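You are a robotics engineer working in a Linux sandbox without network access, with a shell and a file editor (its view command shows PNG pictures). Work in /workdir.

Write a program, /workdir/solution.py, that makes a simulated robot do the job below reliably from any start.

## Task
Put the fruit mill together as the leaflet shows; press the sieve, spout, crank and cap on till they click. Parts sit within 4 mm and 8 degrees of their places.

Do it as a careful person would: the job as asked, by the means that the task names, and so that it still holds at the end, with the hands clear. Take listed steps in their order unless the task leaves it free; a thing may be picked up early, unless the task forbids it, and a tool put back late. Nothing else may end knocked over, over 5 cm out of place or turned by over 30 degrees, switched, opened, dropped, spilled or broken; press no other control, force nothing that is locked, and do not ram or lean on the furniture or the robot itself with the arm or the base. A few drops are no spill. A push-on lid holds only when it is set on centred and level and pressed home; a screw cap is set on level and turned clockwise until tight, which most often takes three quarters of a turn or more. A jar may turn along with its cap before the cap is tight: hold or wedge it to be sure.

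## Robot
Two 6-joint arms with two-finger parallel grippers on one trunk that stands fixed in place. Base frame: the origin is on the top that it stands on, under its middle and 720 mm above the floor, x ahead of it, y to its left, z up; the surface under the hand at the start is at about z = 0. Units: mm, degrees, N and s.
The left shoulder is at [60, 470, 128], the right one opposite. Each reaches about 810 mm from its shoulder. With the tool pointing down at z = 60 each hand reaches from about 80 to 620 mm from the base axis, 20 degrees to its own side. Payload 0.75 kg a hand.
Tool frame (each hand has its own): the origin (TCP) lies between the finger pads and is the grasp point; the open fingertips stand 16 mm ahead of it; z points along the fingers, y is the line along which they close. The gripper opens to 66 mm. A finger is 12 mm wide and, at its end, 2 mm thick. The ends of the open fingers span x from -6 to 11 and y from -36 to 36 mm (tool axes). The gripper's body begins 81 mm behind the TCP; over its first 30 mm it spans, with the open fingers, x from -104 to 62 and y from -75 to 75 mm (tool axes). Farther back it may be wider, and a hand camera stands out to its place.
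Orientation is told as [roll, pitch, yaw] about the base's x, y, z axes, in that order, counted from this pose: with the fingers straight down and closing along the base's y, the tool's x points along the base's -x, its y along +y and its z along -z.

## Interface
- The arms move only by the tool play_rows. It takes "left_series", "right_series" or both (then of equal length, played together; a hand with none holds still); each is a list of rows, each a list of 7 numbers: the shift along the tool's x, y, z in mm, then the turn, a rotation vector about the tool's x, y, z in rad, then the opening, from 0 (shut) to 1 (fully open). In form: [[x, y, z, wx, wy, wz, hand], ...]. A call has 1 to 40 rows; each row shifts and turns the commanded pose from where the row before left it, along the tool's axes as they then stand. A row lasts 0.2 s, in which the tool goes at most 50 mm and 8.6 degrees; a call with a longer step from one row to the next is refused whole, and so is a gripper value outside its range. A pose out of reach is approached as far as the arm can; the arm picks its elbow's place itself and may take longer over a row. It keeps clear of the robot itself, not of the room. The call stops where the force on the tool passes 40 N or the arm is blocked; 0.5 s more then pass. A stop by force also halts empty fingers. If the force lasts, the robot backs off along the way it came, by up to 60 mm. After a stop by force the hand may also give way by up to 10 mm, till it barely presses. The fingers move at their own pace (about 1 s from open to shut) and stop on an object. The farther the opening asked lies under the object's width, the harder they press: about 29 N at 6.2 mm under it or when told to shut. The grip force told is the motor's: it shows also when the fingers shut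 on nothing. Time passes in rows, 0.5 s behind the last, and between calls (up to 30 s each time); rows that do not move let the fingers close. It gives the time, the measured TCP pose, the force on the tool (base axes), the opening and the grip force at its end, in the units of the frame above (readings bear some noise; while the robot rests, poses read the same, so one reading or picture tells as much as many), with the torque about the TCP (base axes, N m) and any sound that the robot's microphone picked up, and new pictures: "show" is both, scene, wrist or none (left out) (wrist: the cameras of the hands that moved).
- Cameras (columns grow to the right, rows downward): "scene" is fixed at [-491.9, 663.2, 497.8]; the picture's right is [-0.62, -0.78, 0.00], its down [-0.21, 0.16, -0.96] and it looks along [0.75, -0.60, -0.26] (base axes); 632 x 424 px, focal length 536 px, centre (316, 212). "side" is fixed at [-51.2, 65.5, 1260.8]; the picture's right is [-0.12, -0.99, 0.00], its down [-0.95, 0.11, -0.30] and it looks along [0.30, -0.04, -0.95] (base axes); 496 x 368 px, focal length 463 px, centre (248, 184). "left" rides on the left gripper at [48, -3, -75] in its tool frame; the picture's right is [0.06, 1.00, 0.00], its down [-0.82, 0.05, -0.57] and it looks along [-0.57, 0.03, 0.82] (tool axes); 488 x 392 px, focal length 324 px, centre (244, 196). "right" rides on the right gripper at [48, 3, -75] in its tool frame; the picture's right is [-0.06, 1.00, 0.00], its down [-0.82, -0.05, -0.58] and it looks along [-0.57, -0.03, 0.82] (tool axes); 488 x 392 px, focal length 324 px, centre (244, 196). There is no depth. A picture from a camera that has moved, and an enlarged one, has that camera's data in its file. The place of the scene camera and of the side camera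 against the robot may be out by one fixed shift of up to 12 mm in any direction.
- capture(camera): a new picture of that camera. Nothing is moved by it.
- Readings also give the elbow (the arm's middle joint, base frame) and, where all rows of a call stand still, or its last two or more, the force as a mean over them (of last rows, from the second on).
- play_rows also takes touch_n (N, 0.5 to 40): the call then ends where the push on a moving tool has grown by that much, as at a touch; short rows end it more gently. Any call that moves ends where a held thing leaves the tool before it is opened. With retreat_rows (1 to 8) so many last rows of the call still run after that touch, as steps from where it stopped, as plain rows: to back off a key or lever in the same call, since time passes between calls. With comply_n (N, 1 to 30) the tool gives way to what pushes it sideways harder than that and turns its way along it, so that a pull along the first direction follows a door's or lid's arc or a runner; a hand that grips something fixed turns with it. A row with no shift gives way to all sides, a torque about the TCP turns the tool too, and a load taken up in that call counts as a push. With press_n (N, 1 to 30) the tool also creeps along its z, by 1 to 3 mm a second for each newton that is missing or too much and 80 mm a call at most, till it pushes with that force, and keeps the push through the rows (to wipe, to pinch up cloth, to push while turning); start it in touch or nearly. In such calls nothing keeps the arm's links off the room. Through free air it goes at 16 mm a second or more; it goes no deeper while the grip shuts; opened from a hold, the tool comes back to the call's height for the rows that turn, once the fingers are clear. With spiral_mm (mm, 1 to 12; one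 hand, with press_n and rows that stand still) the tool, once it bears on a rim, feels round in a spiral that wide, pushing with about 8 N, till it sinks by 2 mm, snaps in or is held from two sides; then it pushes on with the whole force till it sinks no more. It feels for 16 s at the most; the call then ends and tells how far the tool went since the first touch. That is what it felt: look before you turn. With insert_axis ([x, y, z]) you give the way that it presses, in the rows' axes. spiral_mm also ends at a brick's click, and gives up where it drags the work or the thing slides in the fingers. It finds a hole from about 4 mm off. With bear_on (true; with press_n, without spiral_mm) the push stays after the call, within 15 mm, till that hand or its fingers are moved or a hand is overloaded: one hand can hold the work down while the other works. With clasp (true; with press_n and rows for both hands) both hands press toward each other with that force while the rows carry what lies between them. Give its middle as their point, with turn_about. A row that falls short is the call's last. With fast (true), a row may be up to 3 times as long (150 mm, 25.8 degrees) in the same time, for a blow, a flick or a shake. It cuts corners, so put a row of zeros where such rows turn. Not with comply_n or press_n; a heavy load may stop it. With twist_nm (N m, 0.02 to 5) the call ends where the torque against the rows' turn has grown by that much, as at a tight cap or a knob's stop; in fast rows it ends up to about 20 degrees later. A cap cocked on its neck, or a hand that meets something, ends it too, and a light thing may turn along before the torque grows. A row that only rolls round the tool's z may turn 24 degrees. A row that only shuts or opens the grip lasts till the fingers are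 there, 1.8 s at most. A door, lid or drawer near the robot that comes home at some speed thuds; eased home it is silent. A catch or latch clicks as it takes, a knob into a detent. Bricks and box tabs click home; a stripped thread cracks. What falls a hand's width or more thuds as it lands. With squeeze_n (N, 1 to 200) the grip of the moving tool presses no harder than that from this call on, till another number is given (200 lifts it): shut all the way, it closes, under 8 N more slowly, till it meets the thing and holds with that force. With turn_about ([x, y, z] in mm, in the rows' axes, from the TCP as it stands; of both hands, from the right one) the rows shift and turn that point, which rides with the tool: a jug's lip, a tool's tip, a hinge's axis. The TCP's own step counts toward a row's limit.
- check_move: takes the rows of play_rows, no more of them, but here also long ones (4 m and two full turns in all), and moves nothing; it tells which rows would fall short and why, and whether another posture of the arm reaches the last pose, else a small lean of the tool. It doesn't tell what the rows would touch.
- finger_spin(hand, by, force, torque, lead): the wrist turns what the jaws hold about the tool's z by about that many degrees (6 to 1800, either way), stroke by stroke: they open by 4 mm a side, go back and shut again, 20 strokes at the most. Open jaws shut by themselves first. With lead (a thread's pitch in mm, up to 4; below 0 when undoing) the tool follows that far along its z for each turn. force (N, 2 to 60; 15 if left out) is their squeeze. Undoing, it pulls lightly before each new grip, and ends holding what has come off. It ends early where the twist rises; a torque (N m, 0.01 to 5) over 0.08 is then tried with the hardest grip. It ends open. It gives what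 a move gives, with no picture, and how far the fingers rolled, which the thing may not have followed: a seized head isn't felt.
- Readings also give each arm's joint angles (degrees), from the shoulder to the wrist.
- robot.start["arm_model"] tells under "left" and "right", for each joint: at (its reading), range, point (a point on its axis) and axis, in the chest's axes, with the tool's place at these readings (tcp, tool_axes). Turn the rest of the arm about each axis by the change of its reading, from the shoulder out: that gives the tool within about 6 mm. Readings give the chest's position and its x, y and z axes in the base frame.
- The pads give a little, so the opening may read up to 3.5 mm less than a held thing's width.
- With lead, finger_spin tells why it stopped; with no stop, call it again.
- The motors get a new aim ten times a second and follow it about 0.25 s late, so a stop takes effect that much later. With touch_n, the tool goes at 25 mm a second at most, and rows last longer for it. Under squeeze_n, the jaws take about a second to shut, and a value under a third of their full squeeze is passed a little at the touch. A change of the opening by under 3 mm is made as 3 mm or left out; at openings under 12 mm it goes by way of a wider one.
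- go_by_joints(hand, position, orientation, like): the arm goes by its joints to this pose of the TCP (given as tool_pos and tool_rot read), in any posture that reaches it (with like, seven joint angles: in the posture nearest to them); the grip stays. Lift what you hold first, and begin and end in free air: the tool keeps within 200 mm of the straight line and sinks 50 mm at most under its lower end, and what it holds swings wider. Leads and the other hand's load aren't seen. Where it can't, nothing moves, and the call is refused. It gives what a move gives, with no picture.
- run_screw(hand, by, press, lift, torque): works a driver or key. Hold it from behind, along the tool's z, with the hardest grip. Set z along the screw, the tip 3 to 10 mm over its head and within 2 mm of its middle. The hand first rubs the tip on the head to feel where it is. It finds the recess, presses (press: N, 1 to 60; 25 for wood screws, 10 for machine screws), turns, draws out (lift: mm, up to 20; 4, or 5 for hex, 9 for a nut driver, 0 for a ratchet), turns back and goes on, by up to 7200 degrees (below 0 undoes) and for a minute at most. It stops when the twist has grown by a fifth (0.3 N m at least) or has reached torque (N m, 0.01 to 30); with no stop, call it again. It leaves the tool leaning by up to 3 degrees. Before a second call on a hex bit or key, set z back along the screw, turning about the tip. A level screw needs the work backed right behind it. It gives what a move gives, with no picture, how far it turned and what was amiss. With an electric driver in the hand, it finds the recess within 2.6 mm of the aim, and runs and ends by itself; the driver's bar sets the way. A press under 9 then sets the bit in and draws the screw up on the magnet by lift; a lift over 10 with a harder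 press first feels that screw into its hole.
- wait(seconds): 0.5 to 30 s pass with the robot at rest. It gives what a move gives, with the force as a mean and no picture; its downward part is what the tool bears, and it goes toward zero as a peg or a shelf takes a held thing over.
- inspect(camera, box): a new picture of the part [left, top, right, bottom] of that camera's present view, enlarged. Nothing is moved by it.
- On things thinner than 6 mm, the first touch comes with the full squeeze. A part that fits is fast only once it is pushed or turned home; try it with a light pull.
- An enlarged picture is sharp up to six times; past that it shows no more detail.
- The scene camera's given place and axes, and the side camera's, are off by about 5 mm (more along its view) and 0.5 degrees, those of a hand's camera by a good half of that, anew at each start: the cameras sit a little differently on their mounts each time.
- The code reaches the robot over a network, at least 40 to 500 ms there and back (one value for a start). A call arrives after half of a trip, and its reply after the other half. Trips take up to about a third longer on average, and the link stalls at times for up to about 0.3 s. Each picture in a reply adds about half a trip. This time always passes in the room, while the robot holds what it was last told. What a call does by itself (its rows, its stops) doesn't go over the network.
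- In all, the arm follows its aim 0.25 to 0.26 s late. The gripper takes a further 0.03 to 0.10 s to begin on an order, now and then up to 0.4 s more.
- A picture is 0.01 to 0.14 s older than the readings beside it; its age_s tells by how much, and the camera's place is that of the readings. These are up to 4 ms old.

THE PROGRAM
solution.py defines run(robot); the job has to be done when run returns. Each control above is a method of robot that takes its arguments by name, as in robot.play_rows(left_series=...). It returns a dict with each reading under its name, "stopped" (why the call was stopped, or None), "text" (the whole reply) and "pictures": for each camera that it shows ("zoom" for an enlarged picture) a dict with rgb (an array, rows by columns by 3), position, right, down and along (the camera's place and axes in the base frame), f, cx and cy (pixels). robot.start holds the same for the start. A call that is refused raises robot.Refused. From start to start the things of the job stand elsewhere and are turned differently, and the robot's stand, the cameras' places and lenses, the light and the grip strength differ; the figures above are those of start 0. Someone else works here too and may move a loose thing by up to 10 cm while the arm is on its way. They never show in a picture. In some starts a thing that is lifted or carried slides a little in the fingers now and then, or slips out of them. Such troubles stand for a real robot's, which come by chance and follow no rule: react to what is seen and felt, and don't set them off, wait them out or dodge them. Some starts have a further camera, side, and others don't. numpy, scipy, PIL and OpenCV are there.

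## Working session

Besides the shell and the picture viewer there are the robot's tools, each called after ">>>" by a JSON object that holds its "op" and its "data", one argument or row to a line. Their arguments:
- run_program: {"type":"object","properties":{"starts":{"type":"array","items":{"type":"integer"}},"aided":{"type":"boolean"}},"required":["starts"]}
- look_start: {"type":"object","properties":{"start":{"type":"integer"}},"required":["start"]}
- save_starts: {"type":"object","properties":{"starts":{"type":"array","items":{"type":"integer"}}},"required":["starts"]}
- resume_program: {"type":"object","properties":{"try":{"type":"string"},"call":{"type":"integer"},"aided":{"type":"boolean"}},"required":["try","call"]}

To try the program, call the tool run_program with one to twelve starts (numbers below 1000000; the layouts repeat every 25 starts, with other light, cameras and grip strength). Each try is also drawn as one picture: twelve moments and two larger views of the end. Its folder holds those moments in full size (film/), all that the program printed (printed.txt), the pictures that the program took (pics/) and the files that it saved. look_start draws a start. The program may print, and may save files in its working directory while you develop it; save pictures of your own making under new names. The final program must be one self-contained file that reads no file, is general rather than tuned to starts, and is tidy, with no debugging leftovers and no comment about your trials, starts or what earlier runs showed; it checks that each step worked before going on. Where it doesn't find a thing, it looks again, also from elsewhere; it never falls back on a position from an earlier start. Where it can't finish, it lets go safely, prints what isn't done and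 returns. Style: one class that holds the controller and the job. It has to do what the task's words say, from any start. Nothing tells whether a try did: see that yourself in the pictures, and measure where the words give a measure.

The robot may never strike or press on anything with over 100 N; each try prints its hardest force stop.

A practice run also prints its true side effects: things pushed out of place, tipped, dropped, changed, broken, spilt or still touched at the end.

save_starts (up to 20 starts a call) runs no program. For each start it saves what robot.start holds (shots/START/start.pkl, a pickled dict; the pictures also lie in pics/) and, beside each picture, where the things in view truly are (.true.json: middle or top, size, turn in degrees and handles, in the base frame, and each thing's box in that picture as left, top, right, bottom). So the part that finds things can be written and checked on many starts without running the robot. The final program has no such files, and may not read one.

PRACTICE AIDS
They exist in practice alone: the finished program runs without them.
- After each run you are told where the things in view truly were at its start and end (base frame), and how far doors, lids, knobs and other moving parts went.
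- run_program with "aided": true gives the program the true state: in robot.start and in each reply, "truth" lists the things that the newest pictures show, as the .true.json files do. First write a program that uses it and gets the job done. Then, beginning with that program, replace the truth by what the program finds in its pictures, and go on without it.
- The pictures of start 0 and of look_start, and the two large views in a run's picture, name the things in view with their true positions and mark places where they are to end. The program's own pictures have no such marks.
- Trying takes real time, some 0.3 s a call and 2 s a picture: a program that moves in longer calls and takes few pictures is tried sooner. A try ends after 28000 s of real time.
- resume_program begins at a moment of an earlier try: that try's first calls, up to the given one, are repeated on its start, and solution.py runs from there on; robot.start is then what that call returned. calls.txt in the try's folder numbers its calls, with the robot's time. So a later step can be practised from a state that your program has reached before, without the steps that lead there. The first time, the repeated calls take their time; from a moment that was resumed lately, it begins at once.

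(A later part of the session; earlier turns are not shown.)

```bash
cd /workdir; cat src/g_job.py | sed -n 340,660p
```

```text
        held = [] if arm.load is None else [(part.shell, tool_pose(arm, view.q) @ arm.grip)]
        mouth = apply(self.mill.T @ part.place, part.lead - part.sense * part.gates[0] * EZ)
        found = match([view], self.mill, self.mill.T, stiffness(2.5, 0.4), self.screens('mill') + held, reach,
                      pivot=mouth)
        shift = found.pivot - mouth if found.score > 0.15 else np.zeros(3)
        base = self.things[part.base]
        if base is not self.mill and held:
            T = shifted(base.T, shift)
            found = match([view], base, T, stiffness(0.7, 0.7), self.screens(base.name) + held, pivot=mouth + shift)
            if found.score > 0.15:
                step = apply(found.T @ inverse(self.mill.T @ base.place), mouth) - mouth - shift
                shift = shift + step - found.T[:3, 2] * (step @ found.T[:3, 2])
        return shift

    def tool_for(self, plan, shift=0):
        """The tool's pose, near to the planned one, that lays the held part on its seat.

        A slant of the part in the fingers is made good as far as the arm can; the seat sets the rest straight."""
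        arm, seat, R = plan.arm, plan.put @ inverse(plan.grasp.T), (plan.put @ plan.arm.grip)[:3, :3]
        turn = rotvec(seat[:3, :3] @ R.T if plan.part.keyed else swing(R[:, 2], seat[:3, 2]))
        T = pose(plan.berth.T[:3, 3] + shift + plan.part.bias * plan.berth.final, rotation(turn) @ R)
        left = np.array([0, 0.2, 0.4, 0.6])
        lead = apply(T, plan.part.lead)
        S = np.array([nudge(np.r_[0, 0, 0, -share * turn], lead) @ T @ inverse(arm.grip) for share in left])
        return S[np.argmin(strain(arm, readings_for(arm, S)) + left * np.degrees(norm(turn)))]

    def aim(self, plan, reach):
        """Looks at the held part and its seat; gives the tool's pose for the seated part."""
        view = self.look(plan.arm)
        self.check_load(plan.arm, view, reach)
        return self.tool_for(plan, self.sight_seat(plan.arm, plan.part, view, reach))

    def astray(self, plan, S):
        """The shift that would bring the held part's leading end to its seat."""
        lead = apply(plan.arm.grip, plan.part.lead)
        return apply(S, lead) - apply(tool_pose(plan.arm), lead)

    def to_go(self, plan, S):
        return self.astray(plan, S) @ plan.berth.way

    def engage(self, plan, S, gate):
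        """Tries the held part on, a little differently each time, till it passes the gate."""
        arm, way = plan.arm, plan.berth.way
        across, depth = unit(np.cross(way, EX + 0.3 * EZ)), min(6.5, gate - 1)
        for k in range(24):
            aside = about(way, 137.5 * k) @ across * 0.5 * np.sqrt(k)
            self.approach(arm, shifted(S, aside - (gate + 3.5) * way), way, 0.8, 4)
            self.follow(arm, self.straight(arm, shifted(S, aside - (gate - depth) * way), 2), firm=False)
            S = self.aim(plan, 6)
            if self.to_go(plan, S) < max(gate - depth + 3, 6):
                return shifted(S, way * self.to_go(plan, S) - self.astray(plan, S))
        raise Trouble(f'the {plan.part.name} does not go on')

    def insert(self, plan, S):
        """Brings the held part through the narrow places that are still ahead and slides it home.

        Where it sticks far from home, that counts as one more narrow place."""
        arm, way, part = plan.arm, plan.berth.way, plan.part
        if part.standing:
            self.engage(plan, S, part.gates[0])
            return
        for gate in part.gates:
            if self.to_go(plan, S) > gate - 3:
                S = self.engage(plan, S, gate)
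        self.sounds.clear()
        past = (0 if part.clicked else -2.5) if part.clicks else part.beyond - plan.grasp.short
        for _ in range(3):
            path = self.straight(arm, shifted(S, way * past), 2)
            touch = min(20 + 1.2 * drag(arm, S, way), 38)
            self.follow(arm, path[-5::-3][::-1] + path[-4:], firm=False, touch_n=touch)
            if self.to_go(plan, S) < 25:
                break
            S = self.aim(plan, 6)
            S = self.engage(plan, S, self.to_go(plan, S))
        if part.clicks and not part.clicked:
            self.click(plan, S)

    def click(self, plan, S):
        """Presses till the part clicks. The auger passes a push from behind on to the sieve, so that is kept small."""
        part = plan.part
        most = 12.5 if plan.grasp.short else (16 if part.sense > 0 else 24) + 4 * min(part.presses, 2)
        part.presses += not plan.grasp.short
        if plan.arm.sure and not self.sounds:
            self.press(plan.arm, S, plan.berth.way, np.arange(0, most, 0.8 if part.sense > 0 else 2))
        part.clicked = 'snap' in self.sounds
        for name in ('sieve', 'crank')[:self.sounds.count('pop')]:
            self.things[name].clicked = self.things[name].done = False

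    def let_go(self, arm):
        """Opens the fingers, draws back and looks at how the part has come to rest."""
        part, T, final = arm.load, tool_pose(arm), arm.plan.berth.final
        part.T, arm.load, arm.refuge = T @ arm.grip, None, backed(T, HOVER)
        self.set_grip(arm, opened(arm.grasp, 3.5), squeeze_n=200)
        self.withdraw(arm)
        self.set_grip(arm, WIDEST)
        if not final:
            self.observe(self.look(arm), part, 24 if arm.grasp.soft else 10)
            return
        self.examine(arm, part, 24 if arm.grasp.soft else 10)
        if part.standing:
            self.measure([part], apply(part.T, part.middle), 250, 2)
            miss = (arm.plan.berth.T - part.T)[:3, 3] * (1, 1, 0)
            part.bias = (part.bias + miss / 2).clip(-4, 4)

    def examine(self, arm, part, reach):
        """Takes the place of a part on the mill from where the hand is."""
        view = self.look(arm)
        shift = self.sight_seat(arm, part, view, 8)
        if part.keyed:
            part.T = pose(part.T[:3, 3], self.berth(part).T[:3, :3])
        self.observe(view, part, reach)
        part.T = shifted(part.T, -shift)

    def measure(self, parts, point, distance, count):
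        """Takes the places of parts on the mill from several views of a point."""
        views = self.look_at(point, distance, count)
        for part in parts:
            found = match(views, part, part.T, stiffness(3, 5), self.screens(part.name), 8)
            if found.points > 80 and found.score > 0.27:
                part.T = found.T

    def withdraw(self, arm):
        refuge, arm.refuge = arm.refuge, None
        if refuge is not None:
            self.line(arm, refuge)

    def put(self, plan):
        """Carries the held part to its berth and leaves it there."""
        arm, berth, gates = plan.arm, plan.berth, plan.part.gates
        self.travel(arm, readings_for(arm, shifted(self.tool_for(plan), berth.entry)))
        if berth.final:
            S = self.aim(plan, 12)
            arm.refuge = tool_pose(arm)
            self.approach(arm, shifted(S, -berth.way * (gates[0] + 9)), berth.way, 1.5)
            self.insert(plan, self.aim(plan, 4))
        else:
            self.check_load(arm, self.look(arm), 12)
            self.approach(arm, shifted(self.tool_for(plan), 8 * EZ), -EZ, 1.0)
            self.follow(arm, self.straight(arm, shifted(self.tool_for(plan), -2 * EZ), 2), firm=False)
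        self.let_go(arm)

    def push_home(self, part):
        """Takes hold of a part that is already on its way in, and brings it home."""
        part.pushes += 1
        plan = self.plan(part, part.holds, lift=0)
        if plan is None:
            raise Trouble(f'there is no way to push the {part.name} home')
        self.take(plan)
        S = self.aim(plan, 0)
        plan.arm.refuge = shifted(S, plan.berth.entry)
        centred = shifted(S, -plan.berth.way * self.to_go(plan, S))
        if norm(self.astray(plan, centred)) > 4:
            self.line(plan.arm, centred, 2)
        self.insert(plan, S)
        self.let_go(plan.arm)

    def sight_crank(self, arm, crank):
        """Takes the swing of the crank on its seat from where the hand is."""
        view, seat, others = self.anchored(self.look(arm)), self.berth(crank).T, self.screens(crank.name)
        prior = stiffness((0.7, 0.7, 3), (1.5, 1.5, 10), seat[:3, :3])
        fits = [match([view], crank, T, prior, others, 10, pivot=seat[:3, 3]) for T in rolled(seat, range(-60, 61, 10))]
        fits = [found for found in fits if self.shows(view, crank, found)]
        if not fits:
            self.lose(crank, crank.T, 'is not on its seat')
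        crank.T = max(fits, key=lambda found: found.score * min(found.points, 120)).T

    def trim(self, crank):
        """Looks along the shaft and swings the crank plumb, by closing the fingers loosely on its knob.

        The crank has some play on the shaft and falls back a little, so it is swung too far, and farther each time."""
        plan, beyond = self.plan(crank, crank.nudges, lift=0), 0
        if plan is None:
            raise Trouble('there is no way to get at the crank')
        arm, aside = plan.arm, plan.berth.T[:3, 1]
        for nudges in range(6):
            self.set_grip(arm, WIDEST)
            self.travel(arm, readings_for(arm, backed(plan.put, HOVER)))
            self.sight_crank(arm, crank)
            off = -aside @ crank.T[:3, :3] @ KNOB
            if abs(off) < 4 or nudges == 5:
                break
            beyond = np.clip(beyond * (beyond * off > 0) + off / 2, -9, 9)
            self.reach_for(plan, (off + beyond) * aside)
            for room in (0.3, 12):
                self.set_grip(arm, opened(plan.grasp, room))
            self.withdraw(arm)

    # ------------------------------------------------------------ the job
    def misfit(self, part):
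        """How far a part is short of its place, how far beside it and by what angle it is turned from it."""
        berth = self.berth(part)
        step = apply(berth.T, part.middle * EZ) - apply(part.T, part.middle * EZ)
        short = step @ berth.way
        turn = max(angle(part.T[:3, k], berth.T[:3, k]) for k in ((0, 2) if part.keyed else (2,)))
        return short, norm(step - short * berth.way), turn

    def threaded(self, part):
        """Whether the part is so near its seat that it is pushed there rather than fetched."""
        short, beside, _ = self.misfit(part)
        return -6 < short < part.run and beside < part.play and angle(part.T[:3, 2], self.berth(part).T[:3, 2]) < 25

    def sits(self, part):
        """Whether the part is in its place; a little more is allowed once it has been pushed often enough.

        A vessel that is not quite upright is perched on the rim of its ring."""
        (short, beside, turn), lenient = self.misfit(part), part.pushes >= part.patience
        if part.clicks:
            return part.clicked and self.threaded(part) and turn < (6.5 if part.keyed else 8)
        return (-4 < short < part.leeway[lenient] and beside < (3.8 if lenient else 3)
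                and turn < (3.3 if part.standing and not lenient else 7))

    def recover(self):
        """After a mishap: learns what the hands still hold and brings them into the clear."""
        for arm in self.arms.values():
            arm.shunned.append(arm.q)
            if arm.load is not None:
                self.set_grip(arm, 0)
                try:
                    self.check_load(arm, self.look(arm), 20)
                except Trouble as trouble:
                    print(trouble)
            if arm.load is None and arm.opening == 0:
                self.set_grip(arm, opened(arm.grasp, 6), squeeze_n=200)
            self.withdraw(arm)

    def due(self):
        return next((part for part in self.parts if not part.done), None)

    def advance(self, part):
        """Does the next step that brings the part toward its place, from whatever state things are in."""
        holder = next((arm for arm in self.arms.values() if arm.load is not None), None)
        missing = [p for p in self.parts if p.T is None and (p is part or p.last is not None)]
        if holder is not None:
            self.put(self.revise(holder))
        elif missing:
            self.find_again(missing[0])
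        elif self.sits(part):
            part.T, part.done = self.berth(part).T, True
            for arm in self.arms.values():
                arm.shunned.clear()
        elif self.threaded(part) and part.keyed and part.clicked:
            self.trim(part)
        elif self.threaded(part):
            self.push_home(part)
        else:
            self.fetch(part)

    def review(self):
        """Looks the finished mill over; a part that is out of place counts as not done. Tells whether all is well."""
        self.measure(self.parts, apply(self.mill.T, vec(60, 0, 90)), 300, 4)
        self.trim(self.things['crank'])
        for part in self.parts:
            part.pushes = max(part.pushes, part.patience)
            part.done = self.sits(part)
        return self.due() is None

    def assemble(self):
        """Advances part by part till a review finds all well, or a part has given too much trouble."""
        reviews, troubled = 0, False
        while True:
            part = self.due()
            try:
                if troubled:
                    troubled = False
                    self.recover()
                if part is None:
                    reviews += 1
                    if reviews > 3 or self.review():
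                        return
                elif part.setbacks < SETBACKS and part.steps < 40:
                    part.steps += 1
                    self.advance(part)
                else:
                    return
            except Exception as trouble:
                print(trouble)
                troubled = True
                if part is not None:
                    part.setbacks += 1

    def set_down(self, arm):
        """Lays the held part on the first free spot that the arm reaches."""
        part, bodies = arm.load, self.bodies()
        for T in self.stations(part, [arm]):
            cost, S = best_pick(arm, part, T, arm.grasp, bodies)
            if np.isfinite(cost):
                arm.plan = Bag(part=part, arm=arm, grasp=arm.grasp, put=S, berth=parking(T))
                return self.put(arm.plan)
        raise Trouble(f'there is no place to set the {part.name} down')

    def finish(self):
        """Sets down what is still held, takes the hands away and tells what is not done."""
        for arm in self.arms.values():
            try:
                self.withdraw(arm)
                if arm.load is not None:
                    self.set_down(arm)
                self.travel(arm, self.lookout(arm, HOME))
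            except Exception as trouble:
                print(trouble)
        undone = [part.name for part in self.parts if not part.done]
        print('Not done: ' + ', '.join(undone) if undone else 'The mill is put together.')

    def run(self):
        for attempt in range(3):
            try:
                self.survey(attempt)
            except Exception as trouble:
                print(trouble)
            else:
                self.assemble()
                break
        self.finish()
```

```bash
cd /workdir; cat src/f_job.py; cat off.py; cat mk.sh
```

```text
Trouble = RuntimeError

# Lookouts: bearing and distance from the shoulder, height, the fingers' tilt and the camera's turn.
HOME = (0, 240, 330, 0, 0)
LOOKOUTS = dict(
    right=[HOME, (0, 360, 330, 0, 0), (5, 330, 320, 0, 120), (50, 380, 320, 0, 130), (65, 390, 330, 0, 0),
           (35, 360, 330, 0, 0), (40, 380, 320, 0, -130), (72, 330, 320, 0, 110), (72, 240, 330, 0, 0),
           (66, 170, 270, -8, 45), (45, 170, 270, -18, 0), (55, 240, 330, 0, 0), (25, 240, 330, 0, 0),
           (0, 170, 270, -18, 0)],
    left=[HOME, (-45, 400, 330, 5, 0), (-65, 470, 330, 10, 0), (-72, 400, 330, 20, 0)])


class Assembler:
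    """Puts the fruit mill together."""

    def __init__(self, robot):
        self.robot = robot
        self.arms = {side: make_arm(side, robot.start) for side in SIDES}
        self.mill, self.rack = make_mill(), make_rack()
        self.parts = make_parts()
        self.things = {t.name: t for t in [self.mill, make_leaflet(), self.rack, make_holder()] + self.parts}
        for part, facts in zip(self.parts, make_methods().values()):
            end = part.corners[:, 2].max() if facts['sense'] > 0 else part.corners[:, 2].min()
            vars(part).update(facts, balls=balls_of(part), lead=end * EZ,
                              guards={by: [swollen(solid, by) for solid in part.shell] for by in MARGINS})
        self.fixtures = make_fixtures(self.arms, self.rack)
        self.sightings, self.tones, self.sounds, self.margin, self.table = [], {}, [], MARGINS[0], None
        self.random = np.random.default_rng(0)

    def bodies(self, *left_out):
        """The known things as obstacles; those that stand loose are given a wide berth."""
        return [(t.guards[self.margin] if self.loose(t) else t.shell, t.T) for t in self.things.values()
                if t.T is not None and t.name not in left_out] + self.fixtures

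    def loose(self, thing):
        return (thing.place is not None and thing.T is not None
                and not (thing.done or self.racked(thing) or self.threaded(thing)))

    def screens(self, *left_out):
        """The known things as what may hide another."""
        return [(t.shell, t.T) for t in self.things.values() if t.T is not None and t.name not in left_out]

    # ------------------------------------------------------------ moving
    def note(self, reply):
        for arm in self.arms.values():
            arm.q = joints_for(arm.shoulder, read_pose(reply, arm.side))
            arm.gap, arm.force = reply[arm.side + '_finger_gap'], np.array(reply[arm.side + '_ft_force'], float)
        self.reply = reply
        self.sounds += re.findall('snap|pop', ' '.join(re.findall('heard:.*', reply['text'])))
        return reply

    def play(self, arm, commands, **options):
        """Sends joint commands as rows; tells whether they all ran."""
        poses = chain(arm.shoulder, np.array(commands))[0]
        for first in range(0, len(poses), 40):
            rows = []
            for T in poses[first:first + 40]:
                step = inverse(arm.aim) @ T
                count = int(max(norm(step[:3, 3]) / 45, norm(rotvec(step[:3, :3])) / 0.14)) + 1
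                for target in [between(arm.aim, T, (k + 1) / count) for k in range(count)]:
                    step = inverse(arm.aim) @ target
                    rows.append([float(x) for x in np.r_[step[:3, 3], rotvec(step[:3, :3]), arm.opening]])
                    arm.aim = target
            for k in range(0, len(rows), 40):
                series = {arm.side + '_series': rows[k:k + 40]}
                reply = self.note(self.robot.play_rows(**series, show='none', **options))
                if reply['stopped'] or 'out of reach' in reply['text']:
                    arm.aim, arm.adrift = read_pose(reply, arm.side), True
                    return False
        return True

    def command(self, arm, commands, firm=True, **options):
        """Firm: a stop on the way is a trouble."""
        arm.sure = self.play(arm, commands, **options)
        if firm and not arm.sure:
            raise Trouble(f'the {arm.side} arm was stopped: {self.reply["stopped"] or "out of reach"}')

    def follow(self, arm, path, shake=False, firm=True, **options):
        """Leads the readings along the postures, commanding each joint ahead by its friction."""
        path = np.array(path)
        steps = np.diff(np.vstack([arm.q, path]), axis=0)
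        ways = np.clip(steps / np.radians(0.02), -1, 1)
        for k in np.flatnonzero(~steps.any(1)):
            ways[k] = ways[k - 1]
        commands = list(path + arm.lag + ways * SLACK)
        self.command(arm, commands + [commands[-1] + shake * SHAKE, commands[-1]], firm, **options)

    def press(self, arm, T, way, forces):
        """Pushes toward a pose with each of the forces in turn, till something is heard; then lets up.

        Each joint is wound up by its share. The dip before each step makes the motors take up so small a change."""
        for force in forces:
            goal = readings_for(arm, shifted(T, way * ((tool_pose(arm)[:3, 3] - T[:3, 3]) @ way)))
            wind = jacobian(arm.shoulder, goal, self.focus(arm))[:3].T @ way / STIFFNESS
            rates = readings_for(arm, shifted(T, way)) - readings_for(arm, T)
            slack = np.clip(rates / np.radians(0.05), -1, 1) * SLACK
            self.command(arm, [goal + arm.lag + slack + f * wind for f in (force - 6, force, force)], False)
            if self.sounds or not arm.sure:
                break
        if arm.sure:
            self.command(arm, [arm.q + arm.lag + force * wind / 2, arm.q + arm.lag], False)

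    def focus(self, arm):
        """The point of the tool or its load that matters most."""
        T = chain(arm.shoulder, arm.q)[0]
        return apply(T, FINGERTIP) if arm.load is None else apply(T @ arm.grip, arm.load.lead)

    def offset(self, arm, goal):
        return jacobian(arm.shoulder, arm.q, self.focus(arm))[:3] @ (goal - arm.q)

    def arrive(self, arm, path, gain=1.0):
        """Follows a path through free air and learns from its end how far the joints sag."""
        self.follow(arm, path, True)
        arm.lag = (arm.lag + gain * (path[-1] - arm.q)).clip(-0.045, 0.045)

    def restate(self, arm):
        """Rows add up from the last command, which a stop or a limit may have changed; this names it outright."""
        arm.lag = arm.lag.clip(-0.012, 0.012) * (0, 1, 1, 0, 0, 0)
        T = chain(arm.shoulder, arm.q + arm.lag)[0]
        orientation = Rotation.from_matrix(T[:3, :3] @ DOWN).as_euler('xyz', degrees=True)
        try:
            self.note(self.robot.go_by_joints(hand=arm.side, position=T[:3, 3].tolist(),
                                              orientation=orientation.tolist(),
                                              like=list(self.reply[arm.side + '_joint angles'])))
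        except self.robot.Refused:
            return
        arm.aim, arm.adrift = T, False

    def travel(self, arm, goal):
        """Goes to a posture round whatever is in the way."""
        for other in self.arms.values():
            if other is not arm and abs(other.q - self.lookout(other, HOME)).max() > 0.2:
                self.travel_alone(other, self.lookout(other, HOME))
        self.travel_alone(arm, goal)

    def travel_alone(self, arm, goal):
        if arm.adrift or abs(arm.lag[0]) > 0.018 or abs(arm.lag).max() > 0.035:
            self.restate(arm)
        path = find_route(arm, goal, self.bodies(), self.random)
        if path is None:
            raise Trouble(f'no free way for the {arm.side} arm')
        before = path[-2] if len(path) > 1 else arm.q
        self.arrive(arm, list(path[:-1]) + [before + share * (goal - before) for share in (0.6, 0.9, 1)])

    def straight(self, arm, T, pace):
        """Postures on the straight way to a pose."""
        start = tool_pose(arm)
        count = int(max(norm(T[:3, 3] - start[:3, 3]) / pace, norm(rotvec(T[:3, :3] @ start[:3, :3].T)) / 0.05)) + 1
        path = readings_for(arm, np.array([between(start, T, (k + 1) / count) for k in range(count)]))
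        if ease(arm, path).min() < -1:
            raise Trouble(f'a pose is beyond the {arm.side} arm')
        return list(path)

    def line(self, arm, T, pace=6.0):
        self.follow(arm, self.straight(arm, T, pace))

    def approach(self, arm, T, way, tolerance, tries=5):
        """Comes up to a pose, always from the same side so that friction acts alike; gives how far off it ends."""
        goal, start = readings_for(arm, T), shifted(T, -7 * way)
        lead = goal - readings_for(arm, start)
        lead[1:3] = np.copysign(np.maximum(abs(lead[1:3]), 0.008), lead[1:3])
        for k in range(tries):
            path = self.straight(arm, start, 4)[:-1] + [goal - share * lead for share in (1, 1, 1, 0.7, 0.4, 0.15, 0)]
            self.arrive(arm, path, 0.5 if k else 0.9)
            if norm(self.offset(arm, goal)) < tolerance:
                break
        return norm(self.offset(arm, goal))

    def set_grip(self, arm, gap, **options):
        arm.opening = float(np.clip(gap / WIDEST, 0, 1))
        self.play(arm, [joints_for(arm.shoulder, arm.aim)] * 6, **options)

    # ------------------------------------------------------------ looking
    def lookout(self, arm, place):
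        bearing, distance, height, tilt, turn = place
        p = arm.shoulder * (1, 1, 0) + about(EZ, bearing) @ vec(distance, 0, height)
        lowest, highest = RANGES[arm.side]
        return joints_for(arm.shoulder, pose(p, heading(bearing + turn, tilt))).clip(lowest + 0.05, highest - 0.05)

    def look(self, arm):
        view = make_view(self.robot.capture(camera=arm.side)['pictures'][arm.side])
        view.side, view.gap, view.tone = arm.side, arm.gap, self.tones.get(arm.side)
        arm.q = view.q = joints_for(arm.shoulder, view.T @ inverse(arm.mount))
        place_view(arm, view)
        return view

    def look_round(self, arm, attempt):
        """Views from all the arm's lookouts; on later attempts the camera is turned other ways."""
        views = []
        for *place, turn in LOOKOUTS[arm.side]:
            self.travel(arm, self.lookout(arm, (*place, np.clip(turn + (0, 50, -50)[attempt % 3], -140, 140))))
            views.append(self.look(arm))
        return views

    def sight_mill(self, view, reach):
        """Refines the arm's errors and the mill's pose by one more view of it."""
        arm = self.arms[view.side]
        place_view(arm, view)
        found = match([view], self.mill, self.mill.T, stiffness(30, 5), self.screens('mill'), reach,
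                      (-6, -3, 0, 3, 6), (0.96, 1, 1.04))
        if found.score > 0.22 and found.points > 200:
            self.sightings.append(sighting(arm, view, found))
            self.mill.T = calibrate(self.arms, self.sightings, self.mill.T)

    def find_mill(self, views):
        arm, turns = self.arms[views[0].side], [about(EZ, yaw) for yaw in range(0, 360, 10)]
        fits = [(match([view], self.mill, T, stiffness(40, 8), (), 36, (-8, -4, 0, 4, 8), (0.95, 1, 1.05)), view)
                for T in candidates(views, self.mill, turns, floor_grid((130, 560), (-560, 100), 12), 8, (), False)
                for view in best_views(views, self.mill, T, 2)]
        found, view = max(fits, key=lambda fit: fit[0].score * min(fit[0].points, 400))
        if found.score > 0.22:
            self.sightings.append(sighting(arm, view, found))
            level = pose(found.T[:3, 3] * (1, 1, 0), swing(found.T[:3, 2], EZ) @ found.T[:3, :3])
            self.mill.T = calibrate(self.arms, self.sightings, level)

    def calibrate_arm(self, arm, views):
        find_fingers(arm, views[:5])
        for view in views:
            place_view(arm, view)
        self.tones[arm.side] = table_tone(views, floor_grid((50, 500), (-600, 400), 15))
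        for view in views:
            view.tone = self.tones[arm.side]
        if self.mill.T is None:
            self.find_mill(views)
        if self.mill.T is None:
            raise Trouble('the mill was not found')
        for reach in (40, 12):
            for view in best_views(views, self.mill, self.mill.T, 8):
                self.sightings = [s for s in self.sightings if s.q is not view.q or len(self.sightings) == 1]
                self.sight_mill(view, reach)
        for view in views:
            place_view(arm, view)

    def search(self, views, thing, ways, places, count, priors=(stiffness((15, 15, 4), (2, 2, 10)),)):
        """The best fit of a thing that rests in one of the ways (lists of turns) at one of the places, or None."""
        others, best = self.screens(thing.name), None
        for turns in ways:
            for T in candidates(views, thing, turns, places, count, others):
                near = best_views(views, thing, T, 3, others)
                for prior in priors:
                    found = match(near, thing, T, prior, others, 14, (0,) if thing.round else (-5, 0, 5))
                    T = found.T
                found.colour = colour_score(near, thing, found.T[:3, :3], found.T[None, :3, 3])[0]
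                if found.score > 0.15 and (best is None or evidence(found) > evidence(best)):
                    best = found
                if best and best.score > 0.45 and best.colour > 0.35 and best.points > 100:
                    return best
        return best if best and best.colour > 0.2 else None

    def grounded(self, places, *left_out):
        """The places at the height of the board or the vessel's floor that lies there."""
        places = np.array(places)
        for thing in self.things.values():
            if thing.T is not None and thing.name not in left_out:
                if thing.name in ('mill', 'rack', 'holder'):
                    places[footing(thing, places) > 0, 2] = BOARD
                elif thing.name in ('bowl', 'cup') and thing.T[2, 2] > 0.95:
                    within = np.linalg.norm((places - thing.T[:3, 3])[:, :2], axis=1) < 0.55 * thing.radius
                    places[within, 2] = thing.T[2, 3] + 4
        return places

    def find(self, views, thing, places):
        """The best fit of a thing that rests at one of the places, or None."""
        if thing.place is not None:
            return self.search(views, thing, resting_turns(thing), self.grounded(places, thing.name), 3)
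        for board in (self.mill, self.rack):
            if board.T is not None and board is not thing:
                places = places[footing(board, places) < -40]
        return self.search(views, thing, [[about(EZ, yaw) for yaw in range(0, 360, 8)]], places, 3)

    def find_askew(self, views, part, places):
        """The best fit of a part that leans or hangs on something, in any attitude and at any height, or None."""
        heights, spins = np.linspace(-0.99, 0.99, 70), range(0, 360, 45) if part.keyed else [0]
        axes = [about(EZ, 137.5 * k) @ vec(np.sqrt(1 - z * z), 0, z) for k, z in enumerate(heights)]
        turns = [swing(EZ, axis) @ about(EZ, spin) for axis in axes for spin in spins]
        over_mill = around(places, self.mill.T[:3, 3], 90)
        places = np.vstack([(places if z < 120 else over_mill) + z * EZ for z in range(2, 190, 8)])
        return self.search(views, part, [turns], places, 6, [stiffness(12, 15)] * 2)

    def survey(self, attempt):
        """Learns the arms' errors and where everything stands."""
        right, left = self.arms['right'], self.arms['left']
        for arm in (left, right):
            self.arrive(arm, joint_path(arm, arm.q, self.lookout(arm, HOME)))
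            arm.error[:] = 0
        views = self.look_round(right, attempt)
        self.sightings.clear()
        for thing in self.things.values():
            thing.T = None
        self.calibrate_arm(right, views)
        table = floor_grid((-40, 720), (-640, 260), 8)
        for name in ('leaflet', 'rack', 'holder', 'bowl', 'cup', 'hopper', 'pusher'):
            found = self.find(views, self.things[name], table[table[:, 1] < (260 if name == 'rack' else 0)])
            self.things[name].T = found and found.T
        if self.rack.T is None:
            raise Trouble('the rack was not found')
        for part in self.parts:
            if part.cradle is not None:
                part.T = self.rack.T @ part.cradle
        self.sight_rack(best_views(views, self.rack, self.rack.T, 4), 8, apply(self.rack.T, self.rack.middle))
        self.fixtures = make_fixtures(self.arms, self.rack)
        standing = [apply(t.T, t.corners if t.place is None else [t.middle])
                    for t in self.things.values() if t.T is not None]
        standing += [arm.shoulder + band(50, [0]) for arm in (left, right)]
        self.table = ConvexHull(np.vstack(standing)[:, :2]).equations
        self.calibrate_arm(left, self.look_round(left, attempt))
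from replay import *
os.chdir('/tmp'); exec(open('/workdir/solution.py').read())
def load(ck,start=4):
    class R: Refused=Exception
    r=R(); r.start=pickle.load(open(f'/workdir/shots/{start%25}/start.pkl','rb'))
    j=Assembler(Spy(r)); restore(j,ck); return j
J=judge
def dbg(arm,st):
    c=np.array([np.where(ease(arm,readings_for(arm,T))>1,clearance(arm,readings_for(arm,T),b,bo)-l,-99) for T,b,bo,l in st]); k=c.min(0).argmax()
    q=readings_for(arm,st[c[:,k].argmin()][0][k]); B=arm_balls(arm.shoulder,q+arm.error[:6],st[c[:,k].argmin()][1]); w=gaps(B,st[c[:,k].argmin()][2]).argmin()
    print('    ',arm.side,c[:,k].round(1),B[w].round(1),w,np.degrees(q).round()); return J(arm,st)
def why(j,part,grasps,arms=('right',),lift=LIFT):
    global judge
    judge=dbg; bodies,loose=j.obstacles(part)
    for g in grasps:
        print('  grasp',round(g.cost,1),g.T[:3,2].round(2),16-g.contact[2])
        for a in arms:
            best_pick(j.arms[a],part,part.T,g,bodies,lift); best_put(j.arms[a],part,g,j.berth(part),bodies,loose,None)
    judge=J
#!/bin/bash
# mk.sh RUN/ck STOP [RUN/ck STOP ...]
s="CKS=["; while [ $# -gt 0 ]; do s="$s('/workdir/runs/$1.pkl',$2),"; shift; shift; done
( echo "$s]"; cat x16.py ) > x17.py
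python3 build.py x17.py
```

```bash
cd /workdir; cat src/d_arm.py; cat devtail.py; cat x14.py
```

```text
# ---------------------------------------------------------------- the arms (lengths in mm, joints in rad)
SIDES = ('right', 'left')
DOWN = np.diag([-1.0, 1, -1])
FLANGE = np.array([[0, 0, 1], [0, 1, 0], [-1, 0, 0.0]])
UPPER_ARM, FOREARM, HAND = vec(60, 0, 300), 300.0, 199.7
RANGES = dict(right=np.radians([[-62, -100, 20, -168, 10, -168], [76, 66, 174, 168, 123, 168]]),
              left=np.radians([[-76, -100, 20, -168, 10, -168], [62, 66, 174, 168, 123, 168]]))
FINGERTIP = vec(3, 0, 16)
WIDEST = 66.0
SLACK = np.radians([0.05, 0.8, 0.4, 0.05, 0.1, 0])  # how far friction keeps each joint behind its command
STIFFNESS = vec(2.3, 2.8, 4.5, 0.8, 1.5, 0.4) * np.degrees(1000)  # N mm / rad
SHAKE = np.radians([0, 0, 0, 0, 0, 1.5])  # a flick of the wrist makes the motors take up a small change of aim


def turned(axis, a):
    c, s = np.cos(a), np.sin(a)
    i, j = (axis + 1) % 3, (axis + 2) % 3
    R = np.zeros(np.shape(a) + (3, 3))
    R[..., axis, axis], R[..., i, i], R[..., j, j], R[..., j, i], R[..., i, j] = 1, c, c, s, -s
    return R


def chain(shoulder, q):
    """The tool's pose, and a point and the direction of each joint's axis. q may be a stack."""
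    q = np.moveaxis(np.asarray(q, float), -1, 0)
    R1 = turned(2, q[0])
    R2 = R1 @ turned(1, q[1])
    R3 = R2 @ turned(1, q[2] - np.pi / 2)
    R5 = R3 @ turned(0, q[3]) @ turned(1, q[4])
    elbow = shoulder + R2 @ UPPER_ARM
    wrist = elbow + FOREARM * R3[..., 0]
    T = np.zeros(q.shape[1:] + (4, 4))
    T[..., :3, :3], T[..., :3, 3], T[..., 3, 3] = R5 @ turned(0, q[5]) @ FLANGE, wrist + HAND * R5[..., 0], 1
    base = shoulder + 0 * elbow
    return (T, np.stack([base, base, elbow, wrist, wrist, wrist], -2),
            np.stack([R1[..., 2], R1[..., 1], R1[..., 1], R3[..., 0], R5[..., 1], R5[..., 0]], -2))


def joints_for(shoulder, T):
    """The joint angles for a pose or a stack of poses; the arm is stretched where it can't reach."""
    w = T[..., :3, 3] - HAND * T[..., :3, 2] - shoulder
    a, b, crook = norm(UPPER_ARM), FOREARM, np.arctan2(UPPER_ARM[0], UPPER_ARM[2])
    d = np.linalg.norm(w, axis=-1).clip(10, a + b - 1e-3)
    q0 = np.arctan2(w[..., 1], w[..., 0])
    lean = np.arctan2(np.hypot(w[..., 0], w[..., 1]), w[..., 2])
    q1 = lean - np.arccos((a * a + d * d - b * b) / (2 * a * d)) - crook
    q2 = np.pi - np.arccos((a * a + b * b - d * d) / (2 * a * b)) + crook
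    W = np.swapaxes(turned(2, q0) @ turned(1, q1 + q2 - np.pi / 2), -1, -2) @ T[..., :3, :3] @ FLANGE.T
    return np.stack([q0, q1, q2, np.arctan2(W[..., 1, 0], -W[..., 2, 0]), np.arccos(W[..., 0, 0].clip(-1, 1)),
                     np.arctan2(W[..., 0, 1], W[..., 0, 2])], -1)


def jacobian(shoulder, q, point):
    """The shift of a point on the tool, and the tool's turn, for each joint."""
    _, points, axes = chain(shoulder, q)
    return np.c_[cross(axes, point - points), axes].T


def ease(arm, q):
    """How far the joints are from their limits, in degrees."""
    lowest, highest = RANGES[arm.side]
    return np.degrees(np.minimum(q - lowest, highest - q).min(-1))


def heading(yaw, tilt=0.0):
    """The tool's axes with the camera facing yaw, the fingers tilted that way from straight down."""
    return about(EZ, yaw) @ about(EY, -tilt) @ DOWN


def read_pose(reply, side):
    R = Rotation.from_euler('xyz', reply[side + '_tool_rot'], degrees=True).as_matrix()
    return pose(reply[side + '_tool_pos'], R @ DOWN)


def between(A, B, share):
    step = nudge_between(A, B, A[:3, 3])
    return nudge(step * share, A[:3, 3]) @ A


def finger_hull(gap, sign, sections, swell=0.0, **options):
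    """Sections: z, the two ends in x, and the inner and outer face from where the fingertip lies."""
    tip = gap / 2 - 1.3 * (1 - gap / WIDEST)
    return hull([(x, sign * (tip + y), z + swell) for z, x0, x1, y0, y1 in sections
                 for x in (x0 - swell, x1 + swell) for y in (y0 - swell, y1 + swell)], **options)


FINGER_END = [(16, -1.8, 8.2, 0.3, 1.9), (-28, -18.3, 16.9, 5.1, 22.8)]
FINGER_ROOT = [FINGER_END[1], (-40, -27, 27, 6, 27), (-52, -27, 27, 7, 27), (-72, -20, 20, 7, 27)]


def hand_balls(gap):
    """Balls that fill the gripper, in the tool frame."""
    sections = np.array(FINGER_END + FINGER_ROOT[1:])[::-1]
    balls = []
    for z in (15.2, 13.3, 11, 8, 4.5, 0, -5, -11, -18, -26, -35, -46, -60):
        x0, x1, y0, y1 = (np.interp(z, sections[:, 0], column) for column in sections.T[1:])
        r = (y1 - y0) / 2
        for x in np.linspace(x0 + r, x1 - r, 4 if z > -6 else 3):
            balls += [(x, sign * (gap / 2 + y0 + r - 0.3), z, r) for sign in (1, -1)]
    balls += [(x, y, -86, 14) for x in (-8, 8) for y in range(-64, 65, 16)]
    balls += [(53, 0, -83, 11), (35, 0, -86, 6), (-10, 0, -115, 30), (-100, 0, -114, 27), (-78, 0, -121, 27),
              (-52, 0, -124, 16), (0, 0, -155, 36), (0, 0, -200, 40)]
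    return np.array(balls, float)


def arm_balls(shoulder, q, carried):
    """Balls that fill the arm's links and what rides on the tool."""
    T, points, _ = chain(shoulder, q)
    base, elbow, wrist = (points[..., k, None, :] for k in (0, 2, 3))
    links = np.concatenate([base + (elbow - base) * np.linspace(0.7, 1, 3)[:, None],
                            elbow + (wrist - elbow) * np.linspace(0.15, 0.85, 6)[:, None]], -2)
    return np.concatenate([moved(T, carried), np.concatenate([links, 0 * links[..., :1] + 38], -1)], -2)


def make_arm(side, start):
    aim = read_pose(start, side)
    shoulder = np.add(start['chest position'], start['arm_model'][side]['point'][1])
    return Bag(side=side, shoulder=shoulder, aim=aim, q=joints_for(shoulder, aim), opening=1.0, gap=WIDEST,
               mount=inverse(aim) @ make_view(start['pictures'][side]).T, error=np.zeros(12),
               expected=np.zeros(12), spread=np.r_[np.radians([1.5, 1.5, 1.5, 4, 4, 4]), [3] * 3, [0.006] * 3],
               lag=np.zeros(6), force=np.zeros(3), load=None, grip=None, grasp=None, plan=None, refuge=None, sure=True,
               shunned=[], adrift=False)


def tool_pose(arm, q=None):
    """Where the tool truly is, as far as known. The first six errors are those of the joints' readings."""
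    return chain(arm.shoulder, (arm.q if q is None else q) + arm.error[:6])[0]


def camera_pose(arm, q):
    """The last six errors are those of the camera's mount, about the fingertips."""
    return tool_pose(arm, q) @ nudge(arm.error[6:], FINGERTIP) @ arm.mount


def readings_for(arm, T):
    return joints_for(arm.shoulder, T) - arm.error[:6]


def drag(arm, T, way):
    """The force that the joints' friction sets against a shift of the tool."""
    return abs(readings_for(arm, shifted(T, way)) - readings_for(arm, T)) @ (SLACK * STIFFNESS)


def calibrate(arms, sightings, mill):
    """Fits the arms' errors to what the hand cameras saw of the mill; returns the mill's pose."""
    spread = np.concatenate([arms[side].spread for side in SIDES])
    for _ in range(6):
        away = np.concatenate([arms[side].error - arms[side].expected for side in SIDES])
        H, pull = np.diag(np.r_[spread ** -2, 1e-6, 1e-6, 1e-2]), np.r_[-away / spread ** 2, 0, 0, 0]
        for seen in sightings:
            arm, first = arms[seen.side], 12 * SIDES.index(seen.side)
            pivot, tool = apply(mill, seen.pivot), tool_pose(arm, seen.q)
            miss = nudge_between(mill, camera_pose(arm, seen.q) @ seen.relative, pivot)
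            J = np.zeros((6, 27))
            J[:, first:first + 6] = jacobian(arm.shoulder, seen.q + arm.error[:6], pivot)
            J[:3, first + 6:first + 9] = tool[:3, :3]
            J[:, first + 9:first + 12] = np.c_[cross(tool[:3, :3].T, pivot - apply(tool, FINGERTIP)), tool[:3, :3].T].T
            J[:, 24:] = -np.c_[np.r_[EX, 0 * EZ], np.r_[EY, 0 * EZ], np.r_[np.cross(EZ, pivot - mill[:3, 3]), EZ]]
            W = seen.weight / (1 + miss @ seen.weight @ miss / 25)
            H += J.T @ W @ J
            pull -= J.T @ W @ miss
        step = np.linalg.solve(H, pull)
        for k, side in enumerate(SIDES):
            arms[side].error = arms[side].error + step[12 * k:12 * k + 12]
        mill = nudge(np.r_[step[24:26], 0, 0, 0, step[26]], mill[:3, 3]) @ mill
    return mill


def place_view(arm, view):
    """Gives a hand camera's view the pose that the arm's present errors imply, and marks the fingers in it."""
    view.T = camera_pose(arm, view.q)
    view.hand = [([finger_hull(view.gap, sign, sections, 0.5, weight=0) for sign in (1, -1)
                   for sections in (FINGER_END, FINGER_ROOT)], tool_pose(arm, view.q))]
    mask = np.zeros(view.rgb.shape[:2], np.uint8)
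    for solid in view.hand[0][0]:
        uv = project(view, apply(view.hand[0][1], solid.points))[0]
        cv2.fillConvexPoly(mask, cv2.convexHull(uv.clip(-9999, 9999).round().astype(np.int32)), 1)
    view.mask = cv2.dilate(mask, np.ones((5, 5), np.uint8)) > 0


def find_fingers(arm, views):
    """Measures where the camera sits against the open fingers."""
    solids = [finger_hull(WIDEST, sign, FINGER_END, spacing=1.13) for sign in (1, -1)]
    plain = [Bag(**{**vars(view), 'T': arm.mount, 'mask': None, 'hand': [], 'maps': {}}) for view in views]
    found = match(plain, Bag(solids=solids), np.eye(4), stiffness(4, 0.02), reach=28, scales=(0.95, 1, 1.05),
                  pivot=FINGERTIP)
    if found.score > 0.25:
        arm.error[6:9] = arm.expected[6:9] = FINGERTIP - found.pivot
        arm.spread[6:9] = (0.3, 0.3, 0.5)


def sighting(arm, view, found):
    """What a view tells of the mill's pose against its camera, allowing for play in the arm."""
    lever = np.eye(6)
    lever[:3, 3:] = cross(np.eye(3), found.pivot - view.T[:3, 3]).T
    doubt = np.linalg.inv(found.H / 4 + stiffness(50, 10)) + lever @ np.linalg.inv(stiffness(0.6, 0.12)) @ lever.T
    return Bag(side=arm.side, q=view.q, relative=inverse(view.T) @ found.T, pivot=apply(inverse(found.T), found.pivot),
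               weight=np.linalg.inv(doubt))

import pickle,traceback,os,time
np.set_printoptions(precision=2,suppress=True,linewidth=200)
LOG=open('log.txt','w')
def log(*a): print(f'[{Spy.n}]',*a,file=LOG,flush=True)
class Spy:
    n=0; rec=[]; truth={}
    def __init__(s,r): s._r=r; s.start=r.start if 'scene' in r.start.get('pictures',{}) and 'arm_model' in r.start and 'left' in r.start['pictures'] else pickle.load(open('/workdir/shots/4/start.pkl','rb')); s.Refused=r.Refused; s.see(r.start)
    def see(s,r):
        for t in r.get('truth') or []: Spy.truth[t['name']]=t
    def __getattr__(s,k):
        def f(**kw):
            r=getattr(s._r,k)(**kw); Spy.n+=1; s.see(r)
            Spy.rec.append((Spy.n,k,{a:b for a,b in kw.items() if 'series' not in a},{a:b for a,b in r.items() if a not in('pictures','truth')}))
            extra=[l for l in r['text'].split('\n') if not l.startswith(('time:','left_','right_','chest')) and 'joints allow' not in l and 'stops so far' not in l]
            if k not in('capture','check_move') and (r['stopped'] or extra): log('REPLY',r['stopped'],' | '.join(extra)[:400])
            return r
        return f
def checkpoint(job,tag):
    pickle.dump((Spy.n,{k:v for k,v in vars(job).items() if k!='robot' and not callable(v)}),open(f'ck_{tag}.pkl','wb')); log('checkpoint',tag)
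def restore(job,path):
    Spy.n,d=pickle.load(open(path,'rb'))
    fresh={p.name:vars(p) for p in job.parts}
    mill=vars(job.mill); vars(job).update(d); job.mill.solids=job.mill.shell=mill['solids']
    for p in job.parts: vars(p).update({k:v for k,v in fresh[p.name].items() if k not in('T','done','clicked','last','presses','relaid') or k not in vars(p)})
    for t in (job.mill,job.rack): t.middle=t.middle
    job.sounds=[]; job.margin=MARGINS[0]; job.table=job.table if job.table is not None else ConvexHull(np.vstack([apply(t.T,t.corners) for t in job.things.values() if t.T is not None]+[a.shoulder for a in job.arms.values()])[:,:2]).equations; job.survey=lambda a: None
    for a in job.arms.values():
        if a.load is not None: a.load=job.things[a.load.name]
        vars(a).setdefault('shunned',[]); vars(a).setdefault('adrift',False)
def draw(view,edges,tag,scale=2):
    im=np.ascontiguousarray(cv2.resize(view.rgb,None,fx=scale,fy=scale,interpolation=cv2.INTER_CUBIC))
    for e in edges:
        if len(e.P):
            for (u,v),s in zip((project(view,e.P)[0]+0.5)*scale-0.5,backing(view,e)):
                cv2.circle(im,(int(round(u*8)),int(round(v*8))),8,(0,255,0) if s>0.25 else (255,0,255),-1,cv2.LINE_AA,3)
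    cv2.imwrite(f'o_{Spy.n:04d}_{tag}.jpg',im[...,::-1])
_match=match
def match(views,thing,T,prior,others=(),*a,**k):
    f=_match(views,thing,T,prior,others,*a,**k)
    if not hasattr(thing,'name'): thing.name='loaded'
    if DRAW and views:
        d=nudge_between(T,f.T,f.pivot)
        log('  match',thing.name,round(f.score,2),f.points,d[:3].round(1),np.degrees(d[3:]).round(1))
        draw(views[0],[visible_edges(views[0],[(thing.solids,f.T)],others)],thing.name)
    return f
DRAW=False
def run(robot):
    pickle.dump(robot.start,open('start.pkl','wb')); spy=Spy(robot); job=Assembler(spy); t0=time.time()
    try: main(job)
    except Exception: tb=traceback.format_exc(); log(tb); print(tb[-120:])
    pickle.dump(Spy.rec,open('rec.pkl','wb')); print('calls',Spy.n,'real',round(time.time()-t0))
_approach=Assembler.approach; _arrive=Assembler.arrive; MISS=[]
def arrive(self,arm,path,gain=1.0):
    _arrive(self,arm,path,gain); MISS.append(self.offset(arm,path[-1]))
def approach(self,arm,T,way,*a,**k):
    MISS.clear(); r=_approach(self,arm,T,way,*a,**k)
    log('  approach',' '.join(f'{norm(m-way*(m@way)):.1f}/{m@way:.1f}' for m in MISS)); return r
Assembler.approach=approach; Assembler.arrive=arrive
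_grip=Assembler.set_grip
def set_grip(self,arm,gap,**o):
    _grip(self,arm,gap,**o); log('  grip',round(gap,1),'->',arm.gap,self.reply[arm.side+'_gripper_force'])
Assembler.set_grip=set_grip
def describe(job,part,p):
    if p is None: return f'{part.name}: no plan'
    part=p.part; G=p.put if p.pick is None else part.T@p.pick
    return f'{part.name}: {p.arm.side} cost {p.cost:.1f} g{p.grasp.cost:.1f} w{p.grasp.width} d{16-p.grasp.contact[2]:.1f} pick z{G[:3,2].round(1)} x{G[:3,0].round(1)} put z{p.put[:3,2].round(1)} x{p.put[:3,0].round(1)}'+('' if p.berth.final else f' STATION {p.berth.T[:3,3].round()} z{p.berth.T[:3,2].round(1)}')
def where(job,arm,S,tag=''):
    """error of the held part's lead in the mill frame"""
    R=job.mill.T[:3,:3]; T=tool_pose(arm); p=arm.load
    e=(apply(T@arm.grip,p.lead)-apply(S@arm.grip,p.lead))@R; a=np.degrees(rotvec(T[:3,:3]@S[:3,:3].T))@R
    c=chain(arm.shoulder,joints_for(arm.shoulder,arm.aim)+arm.error[:6])[0]
    log(tag,'at',e.round(1),'rot',a.round(1),'aim',((c[:3,3]-T[:3,3])@R).round(1),'F',(arm.force@R).round(0),'gap',arm.gap)

def snap(job,arm,tag):
    v=job.look(arm); cv2.imwrite(f's_{Spy.n:04d}_{tag}.jpg',v.rgb[::-1,::-1,::-1]); return v

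def wrap(name,before=None,after=None):
    f=getattr(Assembler,name)
    def g(self,*a,**k):
        if before: before(self,*a,**k)
        r=f(self,*a,**k)
        if after: after(self,r,*a,**k)
        return r
    setattr(Assembler,name,g)
EVENTS=[]
wrap('take',lambda j,p: log(describe(j,p.part,p)))
wrap('engage',None,lambda j,S,p,S0,gate: where(j,p.arm,S,f'engaged {gate}'))
wrap('aim',None,lambda j,S,p,reach: log('  to go',round(j.to_go(p,S),1)))
def _pre(j,*a): j.n0=len(Spy.rec)
wrap('press',_pre,lambda j,r,arm,S,way,F: (log('press',' '.join('%.0f%s'%(-np.dot(x[3][arm.side+'_ft_force'],way),'!'*('snap' in x[3]['text'])+'POP'*('pop' in x[3]['text'])) for x in Spy.rec[j.n0-1:]),'side',Spy.rec[-2][3][arm.side+'_ft_force']@j.mill.T[:3,1:3],'drag',round(drag(arm,S,way))),where(j,arm,S,'after')))
wrap('insert',None,lambda j,r,p,S: where(j,p.arm,S,'seated'))
wrap('sits',None,lambda j,r,part: j.misfit(part)[1]<20 and log('SITS',part.name,r,np.round(j.misfit(part),1),part.clicked))
wrap('find_again',lambda j,p: log('FIND AGAIN',p.name,p.last),lambda j,r,p: log('FOUND',p.name,apply(p.T,p.middle).round(),p.T[:3,2].round(2)))
wrap('advance',None,lambda j,r,part: part.done and checkpoint(j,part.name))
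wrap('survey',None,lambda j,r,a: checkpoint(j,'survey'))
wrap('recover',lambda j: checkpoint(j,f'trouble{Spy.n}'))
wrap('restate',lambda j,a: log('RESTATE',np.degrees(a.lag).round(1),a.adrift),lambda j,r,a: log('  restated',np.degrees(joints_for(a.shoulder,a.aim)-a.q).round(1)))
wrap('put',lambda j,p: log('PUT',p.part.name,'final' if p.berth.final else p.berth.T[:3,3].round()))
_print=print
def print(*a,**k):
    if a and isinstance(a[0],Exception): log('TROUBLE',*a,'' if type(a[0]) is Trouble else 'BUG '+''.join(traceback.format_tb(a[0].__traceback__)[-3:])); a=(f'[{Spy.n}] '+str(a[0])[:70],)
    _print(*a,**k)

_shows=Assembler.shows
def shows(self,view,part,found):
    r=_shows(self,view,part,found); log('  tint',part.name,round(float(tinted(view,part,found.T,self.screens(part.name))),2)); return r
Assembler.shows=shows
def _draw_on(j,r,a):
    global DRAW
    DRAW=True
    log('SURVEY mill',j.mill.T[:3,3].round(),j.mill.T[:3,0].round(2),' '.join(f'{t.name} {None if t.T is None else apply(t.T,t.middle).round().astype(int)}' for t in j.things.values() if t.cradle is None))
wrap('survey',None,_draw_on)
def main(job):
    job.run()
SETBACKS=5
```

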